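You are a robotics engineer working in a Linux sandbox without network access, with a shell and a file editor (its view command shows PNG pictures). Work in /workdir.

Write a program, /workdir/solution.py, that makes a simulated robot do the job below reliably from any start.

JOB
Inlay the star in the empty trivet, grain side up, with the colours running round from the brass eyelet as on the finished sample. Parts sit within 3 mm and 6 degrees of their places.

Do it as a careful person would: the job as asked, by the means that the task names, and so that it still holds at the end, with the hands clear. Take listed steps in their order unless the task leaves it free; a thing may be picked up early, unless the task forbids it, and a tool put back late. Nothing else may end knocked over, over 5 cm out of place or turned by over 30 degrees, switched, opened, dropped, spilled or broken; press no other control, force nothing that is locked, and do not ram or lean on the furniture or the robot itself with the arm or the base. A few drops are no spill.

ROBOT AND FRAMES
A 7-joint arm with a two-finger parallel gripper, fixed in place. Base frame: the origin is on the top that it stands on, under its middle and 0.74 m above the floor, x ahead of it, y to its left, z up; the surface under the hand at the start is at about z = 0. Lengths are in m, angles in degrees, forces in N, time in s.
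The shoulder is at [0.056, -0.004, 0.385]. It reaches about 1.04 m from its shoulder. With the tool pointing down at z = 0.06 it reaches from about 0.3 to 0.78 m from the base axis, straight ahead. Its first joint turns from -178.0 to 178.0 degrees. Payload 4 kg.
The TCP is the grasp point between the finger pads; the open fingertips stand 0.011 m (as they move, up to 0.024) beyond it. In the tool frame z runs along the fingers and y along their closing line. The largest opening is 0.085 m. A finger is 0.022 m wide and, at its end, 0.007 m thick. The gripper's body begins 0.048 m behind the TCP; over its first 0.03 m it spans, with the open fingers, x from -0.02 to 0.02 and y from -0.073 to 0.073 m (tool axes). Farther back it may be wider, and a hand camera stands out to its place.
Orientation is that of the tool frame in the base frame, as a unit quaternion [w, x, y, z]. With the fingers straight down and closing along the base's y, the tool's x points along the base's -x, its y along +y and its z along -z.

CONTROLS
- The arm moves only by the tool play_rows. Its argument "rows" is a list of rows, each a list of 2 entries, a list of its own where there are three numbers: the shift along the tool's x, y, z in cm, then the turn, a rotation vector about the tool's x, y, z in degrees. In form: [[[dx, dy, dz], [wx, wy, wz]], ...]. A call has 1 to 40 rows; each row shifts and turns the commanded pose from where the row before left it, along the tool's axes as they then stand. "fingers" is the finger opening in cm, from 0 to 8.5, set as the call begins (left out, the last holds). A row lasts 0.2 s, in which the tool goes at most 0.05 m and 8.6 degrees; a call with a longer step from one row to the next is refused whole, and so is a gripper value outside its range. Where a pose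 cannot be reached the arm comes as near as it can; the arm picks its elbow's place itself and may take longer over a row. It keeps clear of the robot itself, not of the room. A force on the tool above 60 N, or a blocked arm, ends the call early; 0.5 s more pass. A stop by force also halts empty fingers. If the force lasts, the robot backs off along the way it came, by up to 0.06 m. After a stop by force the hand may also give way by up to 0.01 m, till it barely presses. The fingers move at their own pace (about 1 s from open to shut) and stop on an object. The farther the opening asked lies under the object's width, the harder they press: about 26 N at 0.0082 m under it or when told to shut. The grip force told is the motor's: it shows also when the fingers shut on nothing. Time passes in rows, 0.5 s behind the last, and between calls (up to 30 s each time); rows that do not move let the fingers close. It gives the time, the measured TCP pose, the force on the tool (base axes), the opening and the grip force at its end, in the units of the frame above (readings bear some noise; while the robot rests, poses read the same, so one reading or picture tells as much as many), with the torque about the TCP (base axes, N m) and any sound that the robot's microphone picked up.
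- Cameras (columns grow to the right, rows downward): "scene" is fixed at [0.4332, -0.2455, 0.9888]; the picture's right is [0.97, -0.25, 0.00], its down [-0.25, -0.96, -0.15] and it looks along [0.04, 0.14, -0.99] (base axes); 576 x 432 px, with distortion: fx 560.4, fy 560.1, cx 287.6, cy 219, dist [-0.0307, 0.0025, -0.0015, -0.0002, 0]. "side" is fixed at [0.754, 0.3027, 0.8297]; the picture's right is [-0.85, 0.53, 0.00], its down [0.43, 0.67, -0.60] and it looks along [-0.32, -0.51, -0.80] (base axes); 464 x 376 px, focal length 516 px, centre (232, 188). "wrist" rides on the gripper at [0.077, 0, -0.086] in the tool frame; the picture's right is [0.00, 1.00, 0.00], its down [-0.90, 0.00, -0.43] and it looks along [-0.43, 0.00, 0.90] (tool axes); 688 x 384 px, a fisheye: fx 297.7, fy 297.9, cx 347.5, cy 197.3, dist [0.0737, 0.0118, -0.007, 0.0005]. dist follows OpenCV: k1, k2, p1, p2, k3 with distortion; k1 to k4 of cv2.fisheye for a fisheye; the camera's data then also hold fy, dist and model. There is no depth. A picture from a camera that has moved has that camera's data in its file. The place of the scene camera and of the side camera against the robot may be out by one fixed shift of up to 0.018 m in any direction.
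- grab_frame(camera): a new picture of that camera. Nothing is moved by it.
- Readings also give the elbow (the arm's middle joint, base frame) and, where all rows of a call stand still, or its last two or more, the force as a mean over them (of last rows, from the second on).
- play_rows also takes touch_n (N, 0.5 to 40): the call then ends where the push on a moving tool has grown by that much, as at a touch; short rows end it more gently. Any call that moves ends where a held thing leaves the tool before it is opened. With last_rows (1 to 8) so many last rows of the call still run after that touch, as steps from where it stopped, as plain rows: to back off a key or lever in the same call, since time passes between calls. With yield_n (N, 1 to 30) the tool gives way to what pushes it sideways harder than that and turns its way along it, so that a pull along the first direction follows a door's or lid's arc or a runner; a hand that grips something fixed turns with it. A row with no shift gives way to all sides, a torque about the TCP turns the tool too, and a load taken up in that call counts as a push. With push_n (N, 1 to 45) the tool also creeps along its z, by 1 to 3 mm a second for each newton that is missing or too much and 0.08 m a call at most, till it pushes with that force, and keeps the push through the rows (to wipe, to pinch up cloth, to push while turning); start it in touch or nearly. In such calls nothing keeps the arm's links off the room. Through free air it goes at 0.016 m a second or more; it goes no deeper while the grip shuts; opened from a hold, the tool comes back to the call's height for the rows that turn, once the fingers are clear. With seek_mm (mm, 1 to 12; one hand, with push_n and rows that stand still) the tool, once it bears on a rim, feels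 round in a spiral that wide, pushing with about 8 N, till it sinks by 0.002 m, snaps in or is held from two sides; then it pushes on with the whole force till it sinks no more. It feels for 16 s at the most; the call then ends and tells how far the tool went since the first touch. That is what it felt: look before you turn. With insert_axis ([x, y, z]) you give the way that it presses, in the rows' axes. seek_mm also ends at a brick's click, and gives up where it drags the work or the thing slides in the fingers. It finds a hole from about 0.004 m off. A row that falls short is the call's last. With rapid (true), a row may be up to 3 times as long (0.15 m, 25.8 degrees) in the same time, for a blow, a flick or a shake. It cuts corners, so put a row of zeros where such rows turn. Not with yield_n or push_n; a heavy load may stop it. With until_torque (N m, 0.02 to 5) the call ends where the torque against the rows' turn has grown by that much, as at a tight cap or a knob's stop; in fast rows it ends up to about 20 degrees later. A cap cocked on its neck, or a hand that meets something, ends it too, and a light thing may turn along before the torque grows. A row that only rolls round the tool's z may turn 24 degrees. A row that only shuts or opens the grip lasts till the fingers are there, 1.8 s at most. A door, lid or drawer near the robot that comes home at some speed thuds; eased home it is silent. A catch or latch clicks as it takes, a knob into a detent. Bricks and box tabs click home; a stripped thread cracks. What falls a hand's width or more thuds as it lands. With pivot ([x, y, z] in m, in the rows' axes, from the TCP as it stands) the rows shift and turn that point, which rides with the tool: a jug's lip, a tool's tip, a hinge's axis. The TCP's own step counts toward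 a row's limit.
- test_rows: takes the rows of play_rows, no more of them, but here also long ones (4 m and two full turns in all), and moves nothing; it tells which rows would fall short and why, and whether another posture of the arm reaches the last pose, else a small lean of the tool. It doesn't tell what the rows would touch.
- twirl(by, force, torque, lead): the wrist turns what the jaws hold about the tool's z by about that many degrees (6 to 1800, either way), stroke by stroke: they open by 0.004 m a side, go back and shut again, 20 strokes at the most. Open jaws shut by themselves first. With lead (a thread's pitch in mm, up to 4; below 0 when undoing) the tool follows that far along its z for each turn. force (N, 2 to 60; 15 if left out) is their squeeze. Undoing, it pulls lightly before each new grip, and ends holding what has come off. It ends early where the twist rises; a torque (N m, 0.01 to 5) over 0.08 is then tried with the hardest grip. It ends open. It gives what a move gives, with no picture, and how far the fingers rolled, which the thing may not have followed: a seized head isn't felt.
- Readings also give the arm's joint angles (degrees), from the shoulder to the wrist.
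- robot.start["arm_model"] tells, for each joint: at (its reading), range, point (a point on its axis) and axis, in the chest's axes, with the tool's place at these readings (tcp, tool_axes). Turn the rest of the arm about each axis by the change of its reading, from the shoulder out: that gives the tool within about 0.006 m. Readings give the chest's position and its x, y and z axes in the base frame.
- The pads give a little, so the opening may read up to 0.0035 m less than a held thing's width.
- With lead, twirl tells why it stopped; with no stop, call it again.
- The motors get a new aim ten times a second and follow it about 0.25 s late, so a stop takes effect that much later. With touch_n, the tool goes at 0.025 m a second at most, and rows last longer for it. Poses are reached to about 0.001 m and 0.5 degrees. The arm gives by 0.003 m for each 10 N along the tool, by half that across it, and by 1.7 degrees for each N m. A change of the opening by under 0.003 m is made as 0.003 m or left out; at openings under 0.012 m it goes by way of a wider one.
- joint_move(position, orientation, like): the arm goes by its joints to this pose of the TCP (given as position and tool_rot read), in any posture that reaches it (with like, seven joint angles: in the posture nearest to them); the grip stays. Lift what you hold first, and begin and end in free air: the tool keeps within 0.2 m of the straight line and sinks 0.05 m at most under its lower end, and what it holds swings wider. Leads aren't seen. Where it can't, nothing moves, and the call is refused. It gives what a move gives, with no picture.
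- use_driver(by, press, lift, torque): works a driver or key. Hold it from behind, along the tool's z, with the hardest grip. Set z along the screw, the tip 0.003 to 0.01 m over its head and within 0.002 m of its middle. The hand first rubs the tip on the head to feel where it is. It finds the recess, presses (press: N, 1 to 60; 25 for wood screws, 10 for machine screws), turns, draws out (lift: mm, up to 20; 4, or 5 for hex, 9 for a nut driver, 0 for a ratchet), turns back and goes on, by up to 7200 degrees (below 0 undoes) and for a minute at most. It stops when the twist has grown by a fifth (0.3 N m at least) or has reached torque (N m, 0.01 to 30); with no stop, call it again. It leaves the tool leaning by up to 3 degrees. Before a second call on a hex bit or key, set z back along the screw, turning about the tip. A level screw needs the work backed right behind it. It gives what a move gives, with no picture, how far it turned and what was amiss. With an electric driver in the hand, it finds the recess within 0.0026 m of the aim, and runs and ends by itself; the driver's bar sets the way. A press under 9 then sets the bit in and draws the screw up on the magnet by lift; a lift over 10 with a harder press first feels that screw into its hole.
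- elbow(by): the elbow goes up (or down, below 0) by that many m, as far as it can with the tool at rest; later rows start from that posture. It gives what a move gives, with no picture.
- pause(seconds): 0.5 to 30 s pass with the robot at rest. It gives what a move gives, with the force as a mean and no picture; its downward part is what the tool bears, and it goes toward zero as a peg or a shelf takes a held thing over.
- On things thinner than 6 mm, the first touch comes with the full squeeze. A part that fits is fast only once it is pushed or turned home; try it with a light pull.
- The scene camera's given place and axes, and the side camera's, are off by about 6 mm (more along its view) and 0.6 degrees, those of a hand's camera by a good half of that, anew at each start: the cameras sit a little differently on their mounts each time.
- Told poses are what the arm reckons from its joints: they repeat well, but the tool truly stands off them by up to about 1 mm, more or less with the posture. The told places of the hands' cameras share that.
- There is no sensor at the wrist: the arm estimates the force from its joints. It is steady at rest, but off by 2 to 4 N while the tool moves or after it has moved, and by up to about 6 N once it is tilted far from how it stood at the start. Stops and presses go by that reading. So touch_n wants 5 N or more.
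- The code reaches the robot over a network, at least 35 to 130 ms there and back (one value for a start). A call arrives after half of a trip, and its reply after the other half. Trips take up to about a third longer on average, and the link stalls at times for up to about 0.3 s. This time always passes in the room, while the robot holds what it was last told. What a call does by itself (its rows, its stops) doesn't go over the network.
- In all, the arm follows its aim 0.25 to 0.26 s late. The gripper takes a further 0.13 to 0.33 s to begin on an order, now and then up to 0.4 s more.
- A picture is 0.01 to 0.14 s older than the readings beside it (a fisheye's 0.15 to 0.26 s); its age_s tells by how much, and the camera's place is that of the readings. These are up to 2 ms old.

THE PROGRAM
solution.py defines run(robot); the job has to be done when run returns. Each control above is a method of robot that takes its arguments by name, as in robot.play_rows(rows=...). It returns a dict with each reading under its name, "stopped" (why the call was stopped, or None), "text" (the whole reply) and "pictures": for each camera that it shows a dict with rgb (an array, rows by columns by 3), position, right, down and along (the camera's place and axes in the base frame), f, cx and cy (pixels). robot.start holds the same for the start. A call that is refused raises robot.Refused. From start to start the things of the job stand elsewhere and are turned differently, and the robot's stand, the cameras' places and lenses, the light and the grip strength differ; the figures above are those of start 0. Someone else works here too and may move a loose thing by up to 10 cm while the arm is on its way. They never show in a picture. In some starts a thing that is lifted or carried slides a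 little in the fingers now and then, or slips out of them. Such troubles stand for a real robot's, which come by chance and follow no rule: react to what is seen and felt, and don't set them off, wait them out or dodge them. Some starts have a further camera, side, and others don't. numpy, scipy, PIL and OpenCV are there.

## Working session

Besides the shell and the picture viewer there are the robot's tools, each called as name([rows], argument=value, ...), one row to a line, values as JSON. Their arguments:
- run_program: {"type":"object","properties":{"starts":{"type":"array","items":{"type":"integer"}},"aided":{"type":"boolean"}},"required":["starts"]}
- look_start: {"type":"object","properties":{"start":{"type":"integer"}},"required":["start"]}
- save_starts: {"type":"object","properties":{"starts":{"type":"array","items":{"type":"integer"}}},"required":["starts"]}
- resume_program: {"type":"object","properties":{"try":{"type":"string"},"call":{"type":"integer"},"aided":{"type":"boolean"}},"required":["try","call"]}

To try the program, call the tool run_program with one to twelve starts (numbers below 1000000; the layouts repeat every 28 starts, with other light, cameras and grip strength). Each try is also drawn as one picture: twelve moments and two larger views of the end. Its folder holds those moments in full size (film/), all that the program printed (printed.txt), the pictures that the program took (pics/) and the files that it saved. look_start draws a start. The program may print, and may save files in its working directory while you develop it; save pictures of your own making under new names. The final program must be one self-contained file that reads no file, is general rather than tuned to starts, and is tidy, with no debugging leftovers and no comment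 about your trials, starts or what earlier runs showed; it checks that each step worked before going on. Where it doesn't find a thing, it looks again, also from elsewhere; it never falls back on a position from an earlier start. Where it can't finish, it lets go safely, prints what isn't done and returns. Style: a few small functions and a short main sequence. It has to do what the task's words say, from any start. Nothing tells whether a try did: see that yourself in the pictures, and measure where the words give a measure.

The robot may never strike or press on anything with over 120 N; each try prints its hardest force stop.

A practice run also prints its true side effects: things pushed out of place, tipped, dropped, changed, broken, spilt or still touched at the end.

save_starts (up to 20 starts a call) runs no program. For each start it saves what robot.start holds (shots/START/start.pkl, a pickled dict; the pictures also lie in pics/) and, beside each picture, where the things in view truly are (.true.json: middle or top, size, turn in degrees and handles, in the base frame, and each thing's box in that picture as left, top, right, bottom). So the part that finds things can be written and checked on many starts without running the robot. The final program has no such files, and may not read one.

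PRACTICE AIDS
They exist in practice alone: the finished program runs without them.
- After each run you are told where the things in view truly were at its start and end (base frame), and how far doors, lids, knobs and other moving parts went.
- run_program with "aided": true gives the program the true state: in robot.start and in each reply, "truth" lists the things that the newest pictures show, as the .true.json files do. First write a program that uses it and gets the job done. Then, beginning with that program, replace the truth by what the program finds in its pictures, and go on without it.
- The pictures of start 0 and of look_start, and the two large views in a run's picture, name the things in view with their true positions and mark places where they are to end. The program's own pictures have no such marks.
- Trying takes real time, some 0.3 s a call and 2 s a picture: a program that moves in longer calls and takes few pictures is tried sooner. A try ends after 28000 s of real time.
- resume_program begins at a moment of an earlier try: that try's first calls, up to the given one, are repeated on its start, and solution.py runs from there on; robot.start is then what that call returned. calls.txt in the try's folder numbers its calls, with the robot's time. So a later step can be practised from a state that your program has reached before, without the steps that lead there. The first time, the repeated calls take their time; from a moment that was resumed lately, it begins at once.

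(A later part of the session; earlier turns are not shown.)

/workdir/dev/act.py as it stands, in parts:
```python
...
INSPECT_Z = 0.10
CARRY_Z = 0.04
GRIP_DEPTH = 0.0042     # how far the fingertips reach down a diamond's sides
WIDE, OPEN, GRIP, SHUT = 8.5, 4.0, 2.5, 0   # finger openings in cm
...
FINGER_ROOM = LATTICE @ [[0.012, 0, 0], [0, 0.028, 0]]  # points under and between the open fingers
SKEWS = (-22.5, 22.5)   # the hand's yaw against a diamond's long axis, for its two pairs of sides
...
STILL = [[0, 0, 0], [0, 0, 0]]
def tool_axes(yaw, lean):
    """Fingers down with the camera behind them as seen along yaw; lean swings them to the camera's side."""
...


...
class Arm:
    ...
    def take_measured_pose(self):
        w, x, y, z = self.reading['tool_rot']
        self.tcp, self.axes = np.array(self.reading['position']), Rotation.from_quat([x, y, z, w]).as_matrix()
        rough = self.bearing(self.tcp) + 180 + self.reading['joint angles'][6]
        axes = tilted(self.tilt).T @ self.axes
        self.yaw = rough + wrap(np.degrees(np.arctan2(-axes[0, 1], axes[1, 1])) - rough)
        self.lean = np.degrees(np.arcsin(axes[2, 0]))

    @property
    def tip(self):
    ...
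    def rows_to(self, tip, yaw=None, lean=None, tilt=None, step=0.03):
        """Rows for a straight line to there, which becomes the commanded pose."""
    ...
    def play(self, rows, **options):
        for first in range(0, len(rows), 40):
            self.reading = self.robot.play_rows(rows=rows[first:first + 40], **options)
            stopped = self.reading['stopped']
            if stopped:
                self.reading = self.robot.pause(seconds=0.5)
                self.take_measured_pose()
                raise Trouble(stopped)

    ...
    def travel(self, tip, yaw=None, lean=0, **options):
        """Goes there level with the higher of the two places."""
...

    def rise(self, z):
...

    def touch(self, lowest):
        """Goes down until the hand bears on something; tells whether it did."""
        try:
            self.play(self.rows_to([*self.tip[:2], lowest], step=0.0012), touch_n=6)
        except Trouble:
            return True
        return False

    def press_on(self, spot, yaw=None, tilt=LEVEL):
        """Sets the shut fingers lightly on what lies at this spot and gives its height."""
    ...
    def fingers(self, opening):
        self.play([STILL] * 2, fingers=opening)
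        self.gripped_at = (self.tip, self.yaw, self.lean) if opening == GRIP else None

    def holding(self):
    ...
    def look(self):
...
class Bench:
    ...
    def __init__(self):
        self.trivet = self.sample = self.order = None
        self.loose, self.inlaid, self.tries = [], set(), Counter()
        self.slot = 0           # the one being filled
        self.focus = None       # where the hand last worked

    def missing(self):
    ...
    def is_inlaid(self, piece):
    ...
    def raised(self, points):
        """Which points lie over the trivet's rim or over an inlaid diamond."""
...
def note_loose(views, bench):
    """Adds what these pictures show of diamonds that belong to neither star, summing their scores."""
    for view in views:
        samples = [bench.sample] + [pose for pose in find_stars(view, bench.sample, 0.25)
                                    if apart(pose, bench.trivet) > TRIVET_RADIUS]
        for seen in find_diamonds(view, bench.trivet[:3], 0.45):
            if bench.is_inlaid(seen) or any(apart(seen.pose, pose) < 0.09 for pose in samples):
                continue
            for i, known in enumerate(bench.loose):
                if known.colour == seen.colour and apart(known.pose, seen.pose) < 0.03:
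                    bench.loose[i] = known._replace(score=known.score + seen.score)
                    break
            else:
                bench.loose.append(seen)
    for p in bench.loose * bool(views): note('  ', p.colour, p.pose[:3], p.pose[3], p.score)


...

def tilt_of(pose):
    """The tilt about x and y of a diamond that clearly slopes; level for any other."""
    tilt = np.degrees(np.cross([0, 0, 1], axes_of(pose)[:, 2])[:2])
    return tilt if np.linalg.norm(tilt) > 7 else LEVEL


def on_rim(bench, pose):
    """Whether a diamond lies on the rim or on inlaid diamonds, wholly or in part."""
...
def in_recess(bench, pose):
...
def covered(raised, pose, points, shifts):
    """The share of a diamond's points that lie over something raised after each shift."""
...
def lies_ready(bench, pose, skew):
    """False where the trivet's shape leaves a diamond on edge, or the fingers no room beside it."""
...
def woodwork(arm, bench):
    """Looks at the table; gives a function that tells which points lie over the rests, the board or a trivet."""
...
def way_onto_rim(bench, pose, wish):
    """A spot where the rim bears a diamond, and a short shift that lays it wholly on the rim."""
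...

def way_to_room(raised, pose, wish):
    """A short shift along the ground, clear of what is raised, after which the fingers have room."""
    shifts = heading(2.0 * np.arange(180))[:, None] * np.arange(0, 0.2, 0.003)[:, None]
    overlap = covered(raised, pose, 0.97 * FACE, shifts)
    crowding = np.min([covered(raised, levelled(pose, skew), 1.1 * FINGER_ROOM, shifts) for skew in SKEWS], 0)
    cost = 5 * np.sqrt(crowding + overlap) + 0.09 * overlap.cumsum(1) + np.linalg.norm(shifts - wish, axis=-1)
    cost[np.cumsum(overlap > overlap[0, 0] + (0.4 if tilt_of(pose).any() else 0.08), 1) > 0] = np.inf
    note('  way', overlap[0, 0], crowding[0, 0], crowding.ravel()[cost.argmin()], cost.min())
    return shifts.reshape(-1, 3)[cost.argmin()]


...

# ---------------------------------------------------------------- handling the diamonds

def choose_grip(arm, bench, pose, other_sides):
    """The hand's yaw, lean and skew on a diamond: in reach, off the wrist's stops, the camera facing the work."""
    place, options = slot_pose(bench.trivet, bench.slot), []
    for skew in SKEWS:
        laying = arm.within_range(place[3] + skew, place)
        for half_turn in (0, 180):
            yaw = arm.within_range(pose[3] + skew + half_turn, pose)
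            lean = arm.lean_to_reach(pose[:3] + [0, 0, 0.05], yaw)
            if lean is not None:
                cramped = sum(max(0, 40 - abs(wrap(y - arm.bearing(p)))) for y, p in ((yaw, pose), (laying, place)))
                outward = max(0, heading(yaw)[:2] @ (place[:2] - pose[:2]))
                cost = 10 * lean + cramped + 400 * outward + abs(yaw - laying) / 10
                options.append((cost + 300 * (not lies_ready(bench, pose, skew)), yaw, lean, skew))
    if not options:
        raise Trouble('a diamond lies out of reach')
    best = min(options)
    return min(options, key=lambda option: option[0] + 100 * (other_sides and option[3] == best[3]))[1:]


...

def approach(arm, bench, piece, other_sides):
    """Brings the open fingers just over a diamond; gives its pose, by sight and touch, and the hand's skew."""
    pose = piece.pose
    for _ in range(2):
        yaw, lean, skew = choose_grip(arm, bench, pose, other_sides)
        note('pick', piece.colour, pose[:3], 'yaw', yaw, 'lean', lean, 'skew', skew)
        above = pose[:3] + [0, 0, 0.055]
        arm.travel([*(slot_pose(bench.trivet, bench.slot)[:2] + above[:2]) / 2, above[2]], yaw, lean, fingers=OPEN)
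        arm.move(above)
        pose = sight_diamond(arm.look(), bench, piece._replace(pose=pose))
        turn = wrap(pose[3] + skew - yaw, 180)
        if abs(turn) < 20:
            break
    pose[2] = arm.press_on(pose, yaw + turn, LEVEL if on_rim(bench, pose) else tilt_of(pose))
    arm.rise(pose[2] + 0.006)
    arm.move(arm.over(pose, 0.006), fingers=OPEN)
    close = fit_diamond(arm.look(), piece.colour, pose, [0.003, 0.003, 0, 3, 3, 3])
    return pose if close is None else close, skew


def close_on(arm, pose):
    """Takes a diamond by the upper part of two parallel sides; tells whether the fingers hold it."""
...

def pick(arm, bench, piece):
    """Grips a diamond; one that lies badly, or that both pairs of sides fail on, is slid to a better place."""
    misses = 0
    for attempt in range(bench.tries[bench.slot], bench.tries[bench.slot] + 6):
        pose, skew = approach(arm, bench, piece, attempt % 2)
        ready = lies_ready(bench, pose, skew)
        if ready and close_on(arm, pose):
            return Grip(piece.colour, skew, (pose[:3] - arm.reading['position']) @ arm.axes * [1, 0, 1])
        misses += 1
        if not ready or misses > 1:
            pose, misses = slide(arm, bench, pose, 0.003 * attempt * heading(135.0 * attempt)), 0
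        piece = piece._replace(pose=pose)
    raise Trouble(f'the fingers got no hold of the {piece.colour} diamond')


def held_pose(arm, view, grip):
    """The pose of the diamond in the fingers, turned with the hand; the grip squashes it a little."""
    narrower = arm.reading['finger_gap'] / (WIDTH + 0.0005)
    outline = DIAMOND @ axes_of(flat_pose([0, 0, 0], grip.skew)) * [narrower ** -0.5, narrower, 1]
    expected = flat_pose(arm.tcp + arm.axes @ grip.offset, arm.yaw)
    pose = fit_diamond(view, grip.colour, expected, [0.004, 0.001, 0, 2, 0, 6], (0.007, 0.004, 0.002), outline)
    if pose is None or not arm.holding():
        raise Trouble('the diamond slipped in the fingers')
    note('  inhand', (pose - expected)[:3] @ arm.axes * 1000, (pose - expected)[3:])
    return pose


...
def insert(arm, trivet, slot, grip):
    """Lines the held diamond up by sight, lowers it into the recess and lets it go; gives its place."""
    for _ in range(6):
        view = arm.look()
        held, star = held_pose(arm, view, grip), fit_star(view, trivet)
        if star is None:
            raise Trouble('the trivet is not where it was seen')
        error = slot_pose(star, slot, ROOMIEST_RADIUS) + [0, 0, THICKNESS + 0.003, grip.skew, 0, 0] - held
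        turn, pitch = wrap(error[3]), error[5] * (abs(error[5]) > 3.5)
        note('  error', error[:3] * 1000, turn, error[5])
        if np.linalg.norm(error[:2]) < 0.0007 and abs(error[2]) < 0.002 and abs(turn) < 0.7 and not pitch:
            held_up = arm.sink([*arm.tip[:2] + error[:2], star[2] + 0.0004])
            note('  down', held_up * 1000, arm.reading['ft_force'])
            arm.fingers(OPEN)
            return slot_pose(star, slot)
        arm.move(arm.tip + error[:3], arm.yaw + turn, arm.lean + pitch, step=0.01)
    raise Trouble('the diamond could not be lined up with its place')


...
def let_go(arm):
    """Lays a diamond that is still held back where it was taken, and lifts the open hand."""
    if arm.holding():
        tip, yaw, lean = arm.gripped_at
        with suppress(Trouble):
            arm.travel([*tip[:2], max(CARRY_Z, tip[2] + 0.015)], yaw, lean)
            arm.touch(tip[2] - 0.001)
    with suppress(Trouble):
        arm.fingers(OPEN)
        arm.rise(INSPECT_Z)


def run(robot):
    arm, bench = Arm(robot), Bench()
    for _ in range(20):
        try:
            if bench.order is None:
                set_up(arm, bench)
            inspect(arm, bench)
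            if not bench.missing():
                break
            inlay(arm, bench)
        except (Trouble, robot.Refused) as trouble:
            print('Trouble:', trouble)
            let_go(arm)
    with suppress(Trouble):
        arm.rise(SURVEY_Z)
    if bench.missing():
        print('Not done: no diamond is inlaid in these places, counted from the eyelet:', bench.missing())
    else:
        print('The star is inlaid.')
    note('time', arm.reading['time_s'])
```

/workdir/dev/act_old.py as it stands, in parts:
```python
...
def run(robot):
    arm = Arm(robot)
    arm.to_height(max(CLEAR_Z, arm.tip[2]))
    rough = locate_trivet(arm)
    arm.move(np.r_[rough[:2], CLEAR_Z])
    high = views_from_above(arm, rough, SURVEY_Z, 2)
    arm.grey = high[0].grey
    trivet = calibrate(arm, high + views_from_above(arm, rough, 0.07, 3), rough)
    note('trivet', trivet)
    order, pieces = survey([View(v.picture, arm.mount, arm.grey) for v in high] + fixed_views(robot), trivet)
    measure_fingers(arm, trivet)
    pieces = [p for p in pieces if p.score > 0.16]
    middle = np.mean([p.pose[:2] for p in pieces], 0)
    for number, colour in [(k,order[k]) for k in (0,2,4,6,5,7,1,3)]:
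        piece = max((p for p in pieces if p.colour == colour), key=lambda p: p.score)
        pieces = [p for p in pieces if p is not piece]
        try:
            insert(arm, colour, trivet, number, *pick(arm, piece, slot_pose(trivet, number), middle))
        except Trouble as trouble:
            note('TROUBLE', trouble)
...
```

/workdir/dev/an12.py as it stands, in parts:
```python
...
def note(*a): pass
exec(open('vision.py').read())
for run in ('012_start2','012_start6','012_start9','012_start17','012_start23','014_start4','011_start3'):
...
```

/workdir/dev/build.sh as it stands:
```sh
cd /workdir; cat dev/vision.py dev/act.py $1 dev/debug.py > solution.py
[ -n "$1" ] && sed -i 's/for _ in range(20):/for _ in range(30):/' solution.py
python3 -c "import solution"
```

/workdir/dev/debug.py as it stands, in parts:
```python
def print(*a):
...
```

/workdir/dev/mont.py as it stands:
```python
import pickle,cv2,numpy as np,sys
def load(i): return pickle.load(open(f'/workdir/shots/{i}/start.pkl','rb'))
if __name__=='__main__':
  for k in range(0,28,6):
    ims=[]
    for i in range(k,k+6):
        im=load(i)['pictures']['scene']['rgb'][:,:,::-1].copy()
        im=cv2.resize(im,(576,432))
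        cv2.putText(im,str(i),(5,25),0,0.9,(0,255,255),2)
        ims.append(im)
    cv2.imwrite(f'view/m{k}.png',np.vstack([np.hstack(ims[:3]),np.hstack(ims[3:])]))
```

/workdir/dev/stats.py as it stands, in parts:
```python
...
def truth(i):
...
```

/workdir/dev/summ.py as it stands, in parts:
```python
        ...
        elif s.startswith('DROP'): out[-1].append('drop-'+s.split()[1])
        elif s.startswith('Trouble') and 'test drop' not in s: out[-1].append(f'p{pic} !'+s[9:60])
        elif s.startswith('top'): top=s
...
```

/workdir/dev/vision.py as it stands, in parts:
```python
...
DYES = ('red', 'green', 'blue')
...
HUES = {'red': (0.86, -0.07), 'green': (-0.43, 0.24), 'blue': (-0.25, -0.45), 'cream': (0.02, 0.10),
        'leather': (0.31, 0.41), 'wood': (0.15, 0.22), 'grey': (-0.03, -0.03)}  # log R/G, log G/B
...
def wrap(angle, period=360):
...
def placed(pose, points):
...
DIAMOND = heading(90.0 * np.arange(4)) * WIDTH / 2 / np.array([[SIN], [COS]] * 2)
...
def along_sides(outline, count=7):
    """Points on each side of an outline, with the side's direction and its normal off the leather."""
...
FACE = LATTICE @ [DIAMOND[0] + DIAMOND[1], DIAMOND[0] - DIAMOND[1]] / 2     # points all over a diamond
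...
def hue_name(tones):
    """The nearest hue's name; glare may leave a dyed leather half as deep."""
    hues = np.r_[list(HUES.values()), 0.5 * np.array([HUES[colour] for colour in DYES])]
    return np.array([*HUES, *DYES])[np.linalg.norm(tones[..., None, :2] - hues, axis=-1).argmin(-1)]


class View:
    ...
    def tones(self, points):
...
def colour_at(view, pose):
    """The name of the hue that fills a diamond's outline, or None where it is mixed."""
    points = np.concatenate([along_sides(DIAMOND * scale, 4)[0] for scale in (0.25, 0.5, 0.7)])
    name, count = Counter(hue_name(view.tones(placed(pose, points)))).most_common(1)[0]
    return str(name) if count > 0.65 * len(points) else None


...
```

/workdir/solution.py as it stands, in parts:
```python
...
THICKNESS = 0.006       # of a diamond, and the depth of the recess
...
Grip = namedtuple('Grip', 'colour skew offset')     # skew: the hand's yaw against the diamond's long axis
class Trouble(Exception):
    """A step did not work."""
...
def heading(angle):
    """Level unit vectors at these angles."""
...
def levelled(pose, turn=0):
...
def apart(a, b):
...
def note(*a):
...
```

```bash
cd /workdir/dev; cp act.py act_v3.py; cp vision.py vision_v3.py; python3 - <<'EOF'
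import re
v=open('vision.py').read()
v=v.replace('''    """The nearest hue's name; glare may leave a dyed leather half as deep."""
    hues = np.r_[list(HUES.values()), 0.5 * np.array([HUES[colour] for colour in DYES])]
    return np.array([*HUES, *DYES])[np.linalg.norm(tones[..., None, :2] - hues, axis=-1).argmin(-1)]
''','''    """The nearest hue's name; glare may leave a dyed leather half as deep, and cream a bright grey."""
    hues = np.r_[list(HUES.values()), 0.5 * np.array([HUES[colour] for colour in DYES])]
    names = np.array([*HUES, *DYES])[np.linalg.norm(tones[..., None, :2] - hues, axis=-1).argmin(-1)]
    return np.where((names == 'grey') & (tones[..., 2] > 0.15), 'cream', names)
''')
v=v.replace('''    """The name of the hue that fills a diamond's outline, or None where it is mixed."""
    points = np.concatenate([along_sides(DIAMOND * scale, 4)[0] for scale in (0.25, 0.5, 0.7)])
    name, count = Counter(hue_name(view.tones(placed(pose, points)))).most_common(1)[0]
    return str(name) if count > 0.65 * len(points) else None
''','''    """The name of the hue that fills a diamond's outline from end to end, or None where it is mixed."""
    names = hue_name(view.tones(placed(pose, 0.75 * FACE)))
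    name, count = Counter(names).most_common(1)[0]
    ends = names[np.abs(FACE[:, 0]) > 0.028]
    return str(name) if count > 0.65 * len(names) and (ends == name).mean() > 0.55 else None
''')
open('vision.py','w').write(v)
a=open('act.py').read()
a=a.replace("CARRY_Z = 0.04\n","CARRY_Z = 0.032\n")
a=a.replace('''        self.lean = np.degrees(np.arcsin(axes[2, 0]))
''','''        self.lean = np.degrees(np.arcsin(axes[2, 0]))
        self.tilt = Rotation.from_matrix(self.axes @ tool_axes(self.yaw, self.lean).T).as_rotvec(degrees=True)[:2]
''')
a=a.replace('''            self.reading = self.robot.play_rows(rows=rows[first:first + 40], **options)
            stopped = self.reading['stopped']
''','''            try:
                self.reading = self.robot.play_rows(rows=rows[first:first + 40], **options)
                stopped = self.reading['stopped']
            except self.robot.Refused as refusal:
                stopped = f'a move was refused: {refusal}'
''')
a=a.replace('''    for _ in range(6):
        view = arm.look()
        held, star''','''    for slack in (1, 1, 1, 1.5, 2, 3):
        view = arm.look()
        held, star''')
a=a.replace('''        turn, pitch = wrap(error[3]), error[5] * (abs(error[5]) > 3.5)
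''','''        turn, pitch = wrap(error[3]), error[5] * (abs(error[5]) > 3.5 * slack)
''')
a=a.replace('''        if np.linalg.norm(error[:2]) < 0.0007 and abs(error[2]) < 0.002 and abs(turn) < 0.7 and not pitch:
''','''        if max(np.linalg.norm(error[:2]) / 0.0007, abs(error[2]) / 0.002, abs(turn) / 0.7) < slack and not pitch:
''')
open('act.py','w').write(a)
EOF
cat stats.py; cat > t_find3.py <<'EOF'
import numpy as np, sys
from stats import truth
def load(f):
    g={'note':lambda *a:None}; exec(open(f).read(),g); return g
O,N=load('vision_v3.py'),load('vision.py')
near=[]
tot={k:[0,0,[]] for k in 'ON'}
for i in range(int(sys.argv[1]),int(sys.argv[2])):
    s,th=truth(i); th=th+truth(i%28)[1]
    D=np.array([t['centre'] for t in th if t['name']=='leather diamond']); sm=[t['centre'] for t in th if 'sample' in t['name']]
    tv=[t['centre'] for t in th if 'trivet' in t['name']]
    if not tv or not len(D): continue
    near.append(np.linalg.norm(D[:,:2],axis=1).min())
    for c,p in s['pictures'].items():
        ca=O['colour_at']; O['colour_at']=lambda v,q:Any()
        class Any:
            def __eq__(s,o): return True
        cand=O['find_diamonds'](O['View'](p),np.r_[tv[0][:2],.018],.45); O['colour_at']=ca
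        for k,G in (('O',O),('N',N)):
            v=G['View'](p)
            for q in cand:
                if G['colour_at'](v,q.pose)!=q.colour: continue
                if np.linalg.norm(D[:,:2]-q.pose[:2],axis=1).min()<.03: tot[k][0]+=1
                elif sm and np.linalg.norm(np.array(sm[0][:2])-q.pose[:2])<.1: tot[k][1]+=1
                else: tot[k][2].append((i,c,q.colour,round(float(q.score),2),q.pose[:2].round(2).tolist()))
print('nearest',np.round(sorted(near)[:4],3))
for k in tot: print(k,tot[k][:2],len(tot[k][2]))
print(tot['N'][2])
EOF
(timeout 560 python3 t_find3.py 0 14 > o1.txt &  timeout 560 python3 t_find3.py 14 28 > o2.txt; wait); cat o1.txt o2.txt
```

```text
from geo import *
import json
from mont import load
def truth(i):
    s=load(i); th={}
    for c in s['pictures']:
        for t in json.load(open(f'/workdir/shots/{i}/pics/000_{c}.true.json'))['things']: th[(t['name'],tuple(t['centre']))]=t
    return s,list(th.values())
if __name__=='__main__':
  ims=[]
  for i in range(18,30):
    im=load(i)['pictures']['scene']['rgb'][:,:,::-1].copy(); im=cv2.resize(im,(400,300)); cv2.putText(im,str(i),(5,25),0,0.9,(0,255,255),2); ims.append(im)
  cv2.imwrite('view/c.png',np.vstack([np.hstack(ims[k:k+4]) for k in (0,4,8)]))
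  for i in range(40):
    s,th=truth(i)
    D=np.array([t['centre'][:2] for t in th if 'diamond' in t['name']])
    lf=[t for t in th if t['name']=='leaflet']; cl=cs=None
    if lf:
        a=np.radians(lf[0]['yaw']); R=np.array([[np.cos(a),np.sin(a)],[-np.sin(a),np.cos(a)]])
        f=lambda P:np.linalg.norm(np.maximum(abs((P-lf[0]['centre'][:2])@R.T)-[.21,.0965],0),axis=1).min().round(3)
        cl=f(D); cs=f(np.array([s['position'][:2]]))
    w=s['pictures']['wrist']
    print(i,'rmax',np.linalg.norm(D,axis=1).max().round(3),'leaflet',cl,cs,'z0',s['position'][2],s['joint angles'][2::2],w['rgb'].shape[:2],w['f'],len(s['pictures']),end='\n')
nearest [0.452 0.502 0.511 0.518]
O [272, 116] 147
N [272, 114] 142
[(0, 'side', 'cream', 0.14, [0.16, -0.38]), (2, 'scene', 'blue', 0.56, [0.17, 0.36]), (2, 'scene', 'blue', 0.53, [0.09, 0.32]), (2, 'scene', 'red', 0.53, [0.09, 0.35]), (2, 'scene', 'red', 0.52, [0.18, 0.33]), (2, 'scene', 'cream', 0.46, [0.11, 0.38]), (2, 'scene', 'cream', 0.46, [0.15, 0.3]), (2, 'scene', 'green', 0.39, [0.15, 0.38]), (2, 'scene', 'green', 0.38, [0.12, 0.3]), (2, 'side', 'blue', 0.54, [0.18, 0.36]), (2, 'side', 'blue', 0.51, [0.1, 0.31]), (2, 'side', 'red', 0.47, [0.1, 0.35]), (2, 'side', 'red', 0.46, [0.18, 0.32]), (2, 'side', 'cream', 0.46, [0.16, 0.3]), (2, 'side', 'cream', 0.46, [0.12, 0.37]), (2, 'side', 'green', 0.36, [0.13, 0.29]), (2, 'side', 'green', 0.35, [0.15, 0.37]), (3, 'scene', 'blue', 0.57, [0.35, 0.16]), (3, 'scene', 'blue', 0.56, [0.26, 0.18]), (3, 'scene', 'red', 0.55, [0.33, 0.13]), (3, 'scene', 'red', 0.54, [0.28, 0.21]), (3, 'scene', 'cream', 0.45, [0.31, 0.21]), (3, 'scene', 'green', 0.41, [0.27, 0.15]), (3, 'scene', 'green', 0.41, [0.34, 0.19]), (3, 'scene', 'cream', 0.41, [0.3, 0.12]), (3, 'wrist', 'red', 0.52, [0.34, 0.1]),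 (3, 'wrist', 'blue', 0.5, [0.27, 0.15]), (3, 'wrist', 'blue', 0.49, [0.36, 0.13]), (3, 'wrist', 'red', 0.47, [0.29, 0.17]), (3, 'wrist', 'green', 0.4, [0.28, 0.11]), (3, 'wrist', 'cream', 0.39, [0.32, 0.18]), (3, 'wrist', 'green', 0.39, [0.35, 0.16]), (3, 'wrist', 'cream', 0.35, [0.31, 0.1]), (3, 'side', 'red', 0.56, [0.29, 0.2]), (3, 'side', 'blue', 0.55, [0.26, 0.17]), (3, 'side', 'blue', 0.52, [0.36, 0.15]), (3, 'side', 'red', 0.49, [0.34, 0.12]), (3, 'side', 'cream', 0.42, [0.3, 0.12]), (3, 'side', 'cream', 0.42, [0.32, 0.2]), (3, 'side', 'green', 0.4, [0.34, 0.18]), (3, 'side', 'green', 0.4, [0.28, 0.14]), (4, 'scene', 'blue', 0.59, [0.29, 0.14]), (4, 'scene', 'blue', 0.58, [0.2, 0.13]), (4, 'scene', 'red', 0.48, [0.28, 0.11]), (4, 'scene', 'red', 0.47, [0.21, 0.17]), (4, 'scene', 'cream', 0.42, [0.25, 0.09]), (4, 'scene', 'cream', 0.4, [0.24, 0.18]), (4, 'scene', 'green', 0.38, [0.27, 0.17]), (4, 'scene', 'green', 0.37, [0.22, 0.1]), (4, 'wrist', 'red', 0.53, [0.27, 0.09]), (4, 'wrist', 'blue', 0.53, [0.28, 0.12]), (4, 'wrist', 'blue', 0.53, [0.19, 0.12]), (4, 'wrist', 'red', 0.44, [0.2, 0.15]), (4, 'wrist', 'green', 0.4, [0.26, 0.15]), (4, 'wrist', 'green', 0.38, [0.21, 0.09]), (4, 'wrist', 'cream', 0.34, [0.24, 0.08]), (4, 'wrist', 'cream', 0.32, [0.23, 0.16]), (4, 'side', 'blue', 0.52, [0.2, 0.13]), (4, 'side', 'red', 0.5, [0.28, 0.1]), (4, 'side', 'blue', 0.5, [0.29, 0.14]), (4, 'side', 'cream', 0.49, [0.25, 0.09]), (4, 'side', 'red', 0.48, [0.21, 0.16]), (4, 'side', 'cream', 0.45, [0.24, 0.18]), (4, 'side', 'green', 0.38, [0.27, 0.16]), (4, 'side', 'green', 0.37, [0.22, 0.1]), (5, 'scene', 'blue', 0.55, [0.45, 0.11]), (5, 'scene', 'blue', 0.55, [0.37, 0.16]), (5, 'scene', 'red', 0.55, [0.4, 0.18]), (5, 'scene', 'red', 0.54, [0.42, 0.09]), (5, 'scene', 'cream',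 0.47, [0.39, 0.1]), (5, 'scene', 'cream', 0.45, [0.43, 0.17]), (5, 'scene', 'green', 0.42, [0.45, 0.14]), (5, 'scene', 'green', 0.41, [0.36, 0.12]), (5, 'scene', 'cream', 0.16, [0.21, -0.38]), (5, 'scene', 'cream', 0.16, [0.24, -0.49]), (5, 'wrist', 'red', 0.54, [0.39, 0.07]), (5, 'wrist', 'red', 0.49, [0.37, 0.15]), (5, 'wrist', 'blue', 0.47, [0.34, 0.14]), (5, 'wrist', 'blue', 0.47, [0.42, 0.09]), (5, 'wrist', 'cream', 0.39, [0.36, 0.08]), (5, 'wrist', 'cream', 0.37, [0.4, 0.15]), (5, 'wrist', 'green', 0.37, [0.33, 0.1]), (5, 'wrist', 'green', 0.36, [0.42, 0.12]), (5, 'side', 'red', 0.58, [0.39, 0.18]), (5, 'side', 'blue', 0.57, [0.36, 0.16]), (5, 'side', 'blue', 0.55, [0.44, 0.12]), (5, 'side', 'red', 0.54, [0.41, 0.1]), (5, 'side', 'cream', 0.46, [0.42, 0.18]), (5, 'side', 'cream', 0.46, [0.38, 0.1]), (5, 'side', 'green', 0.4, [0.44, 0.15]), (5, 'side', 'green', 0.4, [0.36, 0.13]), (5, 'side', 'cream', 0.22, [0.2, -0.56]), (5, 'side', 'cream', 0.14, [0.2, -0.4]), (5, 'side', 'cream', 0.13, [0.16, -0.56]), (8, 'scene', 'blue', 0.62, [0.2, 0.19]), (8, 'scene', 'blue', 0.61, [0.29, 0.17]), (8, 'scene', 'red', 0.57, [0.27, 0.14]), (8, 'scene', 'red', 0.54, [0.22, 0.22]), (8, 'scene', 'cream', 0.47, [0.24, 0.14]), (8, 'scene', 'cream', 0.45, [0.25, 0.23]), (8, 'scene', 'green', 0.44, [0.21, 0.16]), (8, 'scene', 'green', 0.43, [0.28, 0.2]), (8, 'side', 'blue', 0.56, [0.3, 0.17]), (8, 'side', 'red', 0.53, [0.28, 0.14]), (8, 'side', 'blue', 0.53, [0.21, 0.18]), (8, 'side', 'red', 0.51, [0.23, 0.21]), (8, 'side', 'cream', 0.47, [0.25, 0.13]), (8, 'side', 'cream', 0.47, [0.26, 0.22]), (8, 'side', 'green', 0.38, [0.29, 0.2]), (8, 'side', 'green', 0.37, [0.22, 0.16]), (8, 'side', 'cream', 0.12, [0.1, -0.35]), (9, 'scene', 'cream', 0.15, [0.32, -0.42]), (9, 'scene', 'cream', 0.13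, [0.18, -0.35]), (9, 'side', 'cream', 0.2, [0.13, -0.48]), (9, 'side', 'cream', 0.16, [0.14, -0.52]), (10, 'scene', 'blue', 0.62, [0.33, 0.07]), (10, 'scene', 'blue', 0.61, [0.27, 0.14]), (10, 'scene', 'red', 0.56, [0.29, 0.06]), (10, 'scene', 'red', 0.55, [0.31, 0.15]), (10, 'scene', 'green', 0.44, [0.26, 0.11]), (10, 'scene', 'green', 0.43, [0.34, 0.1]), (10, 'scene', 'cream', 0.4, [0.34, 0.13]), (10, 'scene', 'cream', 0.38, [0.26, 0.08]), (10, 'wrist', 'cream', 0.23, [0.36, 0.13]), (10, 'side', 'blue', 0.54, [0.28, 0.16]), (10, 'side', 'red', 0.53, [0.31, 0.16]), (10, 'side', 'blue', 0.52, [0.34, 0.08]), (10, 'side', 'red', 0.47, [0.3, 0.08]), (10, 'side', 'cream', 0.45, [0.34, 0.14]), (10, 'side', 'cream', 0.43, [0.27, 0.09]), (10, 'side', 'green', 0.37, [0.26, 0.13]), (10, 'side', 'green', 0.36, [0.35, 0.11]), (12, 'scene', 'cream', 0.13, [0.02, -0.34]), (12, 'scene', 'cream', 0.13, [0.19, -0.39]), (12, 'scene', 'cream', 0.13, [0.17, -0.36]), (12, 'side', 'blue', 0.16, [0.66, 0.08]), (12, 'side', 'blue', 0.16, [0.7, 0.05]), (12, 'side', 'blue', 0.15, [0.57, 0.14]), (12, 'side', 'blue', 0.14, [0.6, 0.12]), (12, 'side', 'blue', 0.13, [0.7, -0.39]), (12, 'side', 'blue', 0.12, [0.54, 0.17]), (13, 'scene', 'cream', 0.12, [0.54, 0.31])]
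nearest [0.513 0.528 0.538 0.563]
O [257, 131] 108
N [257, 127] 98
[(15, 'scene', 'cream', 0.13, [0.08, -0.39]), (15, 'wrist', 'cream', 0.13, [0.75, -0.08]), (17, 'scene', 'cream', 0.12, [0.68, 0.22]), (17, 'wrist', 'cream', 0.18, [0.67, 0.67]), (17, 'side', 'cream', 0.15, [-0.02, -0.08]), (18, 'scene', 'blue', 0.57, [0.26, 0.06]), (18, 'scene', 'blue', 0.57, [0.34, 0.03]), (18, 'scene', 'red', 0.56, [0.32, 0.0]), (18, 'scene', 'red', 0.53, [0.29, 0.09]), (18, 'scene', 'cream', 0.49, [0.28, 0.01]), (18, 'scene', 'cream', 0.47, [0.32, 0.08]), (18, 'scene', 'green', 0.42, [0.34, 0.06]), (18, 'scene', 'green', 0.4, [0.26, 0.03]), (18, 'wrist', 'red', 0.53, [0.3, 0.01]), (18, 'wrist', 'red', 0.52, [0.27, 0.09]), (18, 'wrist', 'blue', 0.52, [0.24, 0.07]), (18, 'wrist', 'blue', 0.51, [0.33, 0.03]), (18, 'wrist', 'cream', 0.4, [0.26, 0.01]), (18, 'wrist', 'cream', 0.39, [0.3, 0.09]), (18, 'wrist', 'green', 0.36, [0.32, 0.06]), (18, 'wrist', 'green', 0.36, [0.24, 0.04]), (18, 'wrist', 'cream', 0.13, [0.27, -0.52]), (18, 'side', 'cream', 0.57, [0.27, 0.01]), (18, 'side', 'cream', 0.51, [0.31, 0.09]), (18, 'side', 'red', 0.5, [0.31, 0.01]), (18, 'side', 'red', 0.48, [0.28, 0.09]), (18, 'side', 'blue', 0.47, [0.34, 0.03]), (18, 'side', 'green', 0.34, [0.34, 0.06]), (18, 'side', 'green', 0.34, [0.25, 0.04]), (18, 'side', 'blue', 0.23, [0.27, 0.06]), (18, 'side', 'cream', 0.14, [0.08, 0.14]), (18, 'side', 'red', 0.13, [0.85, -0.26]), (18, 'side', 'red', 0.12, [0.85, -0.24]), (19, 'wrist', 'cream', 0.18, [0.34, -0.42]), (20, 'scene', 'blue', 0.59, [0.21, 0.1]), (20, 'scene', 'blue', 0.59, [0.29, 0.05]), (20, 'scene', 'red', 0.55, [0.26, 0.03]), (20, 'scene', 'red', 0.54, [0.24, 0.12]), (20, 'scene', 'green', 0.44, [0.3, 0.09]), (20, 'scene', 'green', 0.43, [0.2, 0.06]), (20, 'scene',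 'cream', 0.36, [0.27, 0.11]), (20, 'scene', 'cream', 0.35, [0.23, 0.04]), (20, 'side', 'cream', 0.44, [0.22, 0.04]), (20, 'side', 'red', 0.43, [0.26, 0.04]), (20, 'side', 'blue', 0.43, [0.29, 0.06]), (20, 'side', 'blue', 0.42, [0.2, 0.11]), (20, 'side', 'cream', 0.41, [0.27, 0.12]), (20, 'side', 'red', 0.4, [0.23, 0.12]), (20, 'side', 'green', 0.27, [0.29, 0.09]), (20, 'side', 'green', 0.26, [0.2, 0.07]), (21, 'scene', 'blue', 0.51, [0.26, 0.09]), (21, 'scene', 'blue', 0.5, [0.35, 0.08]), (21, 'scene', 'red', 0.5, [0.33, 0.05]), (21, 'scene', 'red', 0.49, [0.28, 0.12]), (21, 'scene', 'cream', 0.44, [0.3, 0.04]), (21, 'scene', 'cream', 0.4, [0.32, 0.13]), (21, 'scene', 'green', 0.38, [0.34, 0.11]), (21, 'scene', 'green', 0.38, [0.27, 0.05]), (21, 'side', 'blue', 0.61, [0.24, 0.09]), (21, 'side', 'blue', 0.6, [0.33, 0.07]), (21, 'side', 'red', 0.59, [0.31, 0.04]), (21, 'side', 'red', 0.57, [0.26, 0.12]), (21, 'side', 'cream', 0.5, [0.28, 0.04]), (21, 'side', 'cream', 0.46, [0.29, 0.12]), (21, 'side', 'green', 0.45, [0.32, 0.1]), (21, 'side', 'green', 0.45, [0.25, 0.06]), (22, 'scene', 'cream', 0.12, [0.28, -0.32]), (24, 'wrist', 'cream', 0.13, [0.31, -0.35]), (24, 'side', 'blue', 0.17, [0.44, -0.6]), (25, 'side', 'red', 0.17, [0.92, -0.18]), (27, 'scene', 'blue', 0.62, [0.38, 0.12]), (27, 'scene', 'blue', 0.62, [0.29, 0.1]), (27, 'scene', 'red', 0.58, [0.37, 0.08]), (27, 'scene', 'red', 0.58, [0.3, 0.14]), (27, 'scene', 'cream', 0.47, [0.34, 0.07]), (27, 'scene', 'cream', 0.46, [0.33, 0.16]), (27, 'scene', 'green', 0.42, [0.31, 0.08]), (27, 'scene', 'green', 0.41, [0.36, 0.14]), (27, 'scene', 'cream', 0.17, [0.32, -0.45]), (27, 'wrist', 'blue', 0.58, [0.3, 0.11]), (27, 'wrist', 'blue', 0.57, [0.39, 0.12]), (27, 'wrist', 'red', 0.53, [0.38, 0.09]), (27, 'wrist', 'red', 0.5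, [0.31, 0.14]), (27, 'wrist', 'green', 0.42, [0.37, 0.14]), (27, 'wrist', 'green', 0.42, [0.32, 0.08]), (27, 'wrist', 'cream', 0.4, [0.35, 0.07]), (27, 'wrist', 'cream', 0.37, [0.34, 0.16]), (27, 'side', 'red', 0.58, [0.29, 0.16]), (27, 'side', 'blue', 0.58, [0.28, 0.12]), (27, 'side', 'blue', 0.57, [0.37, 0.14]), (27, 'side', 'red', 0.56, [0.36, 0.1]), (27, 'side', 'cream', 0.47, [0.33, 0.09]), (27, 'side', 'cream', 0.45, [0.32, 0.17]), (27, 'side', 'green', 0.42, [0.3, 0.1]), (27, 'side', 'green', 0.41, [0.35, 0.16]), (27, 'side', 'cream', 0.13, [0.16, -0.46]), (27, 'side', 'cream', 0.13, [0.13, -0.46]), (27, 'side', 'cream', 0.13, [0.12, -0.42])]
```

```bash
cd /workdir/dev; python3 - <<'EOF'
a=open('act.py').read()
i=a.index("def way_to_room(raised, pose, wish):"); j=a.index("# ---------------------------------------------------------------- handling the diamonds")
a=a[:i]+'''def want_of_room(bench, raised, pose, wish):
    """For each of the SHIFTS, how cramped the fingers then are and how far it leads from the wish and the trivet."""
    near, far = (np.min([covered(raised, levelled(pose, skew), size * FINGER_ROOM, SHIFTS) for skew in SKEWS], 0)
                 for size in (1.1, 1.8))
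    astray = np.maximum(np.linalg.norm(pose[:3] + SHIFTS - bench.trivet[:3], axis=-1) - 0.23, 0)
    return 5 * np.sqrt(near) + 0.5 * far + 20 * astray + np.linalg.norm(SHIFTS - wish, axis=-1)


def way_to_room(bench, raised, pose, wish):
    """A shift along the ground, clear of what is raised, after which the fingers have room."""
    overlap = covered(raised, pose, 0.97 * FACE, SHIFTS)
    cost = want_of_room(bench, raised, pose, wish) + 5 * overlap + 0.09 * overlap.cumsum(1)
    cost[np.cumsum(overlap > overlap[0, 0] + 0.08, 1) > 0] = np.inf
    return SHIFTS.reshape(-1, 3)[cost.argmin()]


def lane_to_room(bench, raised, pose, wish):
    """A spot behind a diamond and a push from there, between what is raised, after which the fingers have room."""
    ahead, aside = heading(BEARINGS)[:, None], heading(BEARINGS + 90)[:, None]
    offsets = np.linspace(-0.024, 0.024, 17)[:, None, None]
    lanes = pose[:3] + offsets[..., None] * aside + ahead * 0.003 * np.arange(-25, SHIFTS.shape[1] - 10)[:, None]
    blocked = np.any([raised(lanes + width * aside) for width in (-0.009, 0, 0.009)], 0).cumsum(-1)[..., 15:]
    cost = want_of_room(bench, raised, pose, wish) + 3 * np.abs(offsets) + 10 * blocked
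    offset, bearing, length = np.unravel_index(cost.argmin(), cost.shape)
    note('  lane', cost.min(), offsets.ravel()[offset] * 1000, BEARINGS[bearing], length * 3)
    if blocked[offset, bearing, length]:
        raise Trouble('there is no way to push the diamond clear')
    return lanes[offset, bearing, 5], lanes[offset, bearing, length + 12] - lanes[offset, bearing, 5]


def drag(arm, spot, shift):
    """Slides a diamond under the fingertips."""
    note('  SLIDE drag at', spot * 1000, 'by', shift * 1000)
    arm.press_on(spot)
    arm.play(arm.rows_to(arm.tip + shift, step=0.003) + [STILL], push_n=6)
    arm.take_measured_pose()


def push(arm, spot, shift):
    """Runs the shut fingers along the table, narrow side first."""
    note('  SLIDE push at', spot * 1000, 'by', shift * 1000)
    middle = arm.bearing(spot) + 180
    arm.travel([*spot[:2], CARRY_Z], middle + wrap(np.degrees(np.arctan2(shift[1], shift[0])) - middle, 180), fingers=SHUT)
    if arm.touch(0.003):
        raise Trouble('something lies behind the diamond')
    arm.play(arm.rows_to(arm.tip + shift, step=0.003) + [STILL], touch_n=12)


def slide(arm, bench, pose):
    """Brings a diamond to where it can be gripped; the more often it was missed, the farther."""
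    wish = 0.002 * bench.misses * heading(135.0 * bench.misses)
    if on_rim(bench, pose):
        drag(arm, *way_onto_rim(bench, pose, wish))
    elif in_recess(bench, pose):
        drag(arm, pose[:3], way_to_room(bench, bench.raised, pose, wish))
    elif pose[2] < THICKNESS + 0.002:
        yaw, lean = arm.yaw, arm.lean
        shift = way_to_room(bench, woodwork(arm, bench), pose, wish)
        arm.travel([*pose[:2], CARRY_Z], yaw, lean, fingers=SHUT)
        drag(arm, pose[:3], shift)
    else:
        push(arm, *lane_to_room(bench, woodwork(arm, bench), pose, wish))


'''+a[j:]
a=a.replace('''def tilt_of(pose):''','''BEARINGS = 2.0 * np.arange(180)
SHIFTS = heading(BEARINGS)[:, None] * 0.003 * np.arange(75)[:, None]


def tilt_of(pose):''')
i=a.index("def pick(arm, bench, piece):"); j=a.index("def held_pose(")
a=a[:i]+'''def pick(arm, bench, piece):
    """Grips a diamond; one that lies badly, or that both pairs of sides fail on, is slid to a better place instead."""
    pose, skew = approach(arm, bench, piece)
    ready = lies_ready(bench, pose, skew)
    if ready and close_on(arm, pose):
        bench.misses = 0
        return Grip(piece.colour, skew, (pose[:3] - arm.reading['position']) @ arm.axes * [1, 0, 1])
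    bench.misses += 1 if ready else 2 - bench.misses % 2
    if bench.misses % 2 == 0:
        slide(arm, bench, pose)
    raise Trouble(f'the {piece.colour} diamond could not be gripped where it lay')


'''+a[j:]
a=a.replace("def choose_grip(arm, bench, pose, other_sides):","def choose_grip(arm, bench, pose):")
a=a.replace('''    """The hand's yaw, lean and skew on a diamond: in reach, off the wrist's stops, the camera facing the work."""''','''    """The hand's yaw, lean and skew on a diamond: in reach, off the wrist's stops, the camera facing the work.

    After a miss the other pair of sides is taken."""''')
a=a.replace("100 * (other_sides and option[3] == best[3])","100 * (bench.misses % 2 and option[3] == best[3])")
a=a.replace("def approach(arm, bench, piece, other_sides):","def approach(arm, bench, piece):")
a=a.replace("choose_grip(arm, bench, pose, other_sides)","choose_grip(arm, bench, pose)")
a=a.replace('''        self.slot = 0           # the one being filled
''','''        self.slot = 0           # the one being filled
        self.misses = 0         # failed grips in a row
''')
a=a.replace('''            if bench.is_inlaid(seen) or any(apart(seen.pose, pose) < 0.09 for pose in samples):
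                continue
''','''            if (bench.is_inlaid(seen) or np.linalg.norm(seen.pose[:2]) < NEAREST
                    or any(apart(seen.pose, pose) < 0.09 for pose in samples)):
                continue
''')
a=a.replace('''GRIP_DEPTH = 0.0042 ''','''NEAREST = 0.28          # the hand works no nearer to the robot's base
GRIP_DEPTH = 0.0042 ''')
a=a.replace("for _ in range(20):","for _ in range(40):")
a=a.replace("except (Trouble, robot.Refused) as trouble:","except Trouble as trouble:")
a=a.replace('''    def touch(self, lowest):
        """Goes down until''','''    def touch(self, lowest):
        """Goes down until''')
open('act.py','w').write(a)
s=open('summ.py').read()
s=s.replace("""m=re.match(r'SLIDE (\\S+) at .* by (\\[.*?\\]) to .* tilt (\\[.*?\\])',s); out[-1].append(f'p{pic} SLIDE {m[1]} {r(m[2])} t{r(m[3])}')""","""m=re.match(r'SLIDE (\\S+) at (.*) by (\\[.*?\\])',s); out[-1].append(f'p{pic} {m[1].upper()} {r(m[2])}{r(m[3])}')""")
s=s.replace("and 'test drop' not in s:","and 'test drop' not in s and 'where it lay' not in s:")
open('summ.py','w').write(s)
EOF
sed -i "s/range(20):\/for _ in range(30)/range(40):\/for _ in range(70)/" build.sh; cat build.sh; sh build.sh; grep -n "drag(arm\|arm.rise(CARRY_Z)" ../solution.py
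```

```text
cd /workdir; cat dev/vision.py dev/act.py $1 dev/debug.py > solution.py
[ -n "$1" ] && sed -i 's/for _ in range(40):/for _ in range(70):/' solution.py
python3 -c "import solution"
661:    arm.rise(CARRY_Z)
777:def drag(arm, spot, shift):
799:        drag(arm, *way_onto_rim(bench, pose, wish))
801:        drag(arm, pose[:3], way_to_room(bench, bench.raised, pose, wish))
806:        drag(arm, pose[:3], shift)
873:        arm.rise(CARRY_Z)
```

```bash
cd /workdir/dev; python3 - <<'EOF'
a=open('act.py').read()
a=a.replace('''    with suppress(Trouble):
        arm.fingers(OPEN)
        arm.rise(INSPECT_Z)
''','''    with suppress(Trouble):
        if arm.gripped_at is not None:
            arm.fingers(OPEN)
        arm.rise(INSPECT_Z)
''')
a=a.replace('''        self.play([STILL] * 2, fingers=opening)
        self.gripped_at = (self.tip, self.yaw, self.lean) if opening == GRIP else None
''','''        if opening == GRIP:
            self.gripped_at = self.tip, self.yaw, self.lean
        self.play([STILL] * 2, fingers=opening)
        if opening != GRIP:
            self.gripped_at = None
''')
a=a.replace('''and lifts the open hand."""''','''and lifts the empty hand."""''')
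open('act.py','w').write(a)
EOF
sh build.sh
```

```text
(no output)
```

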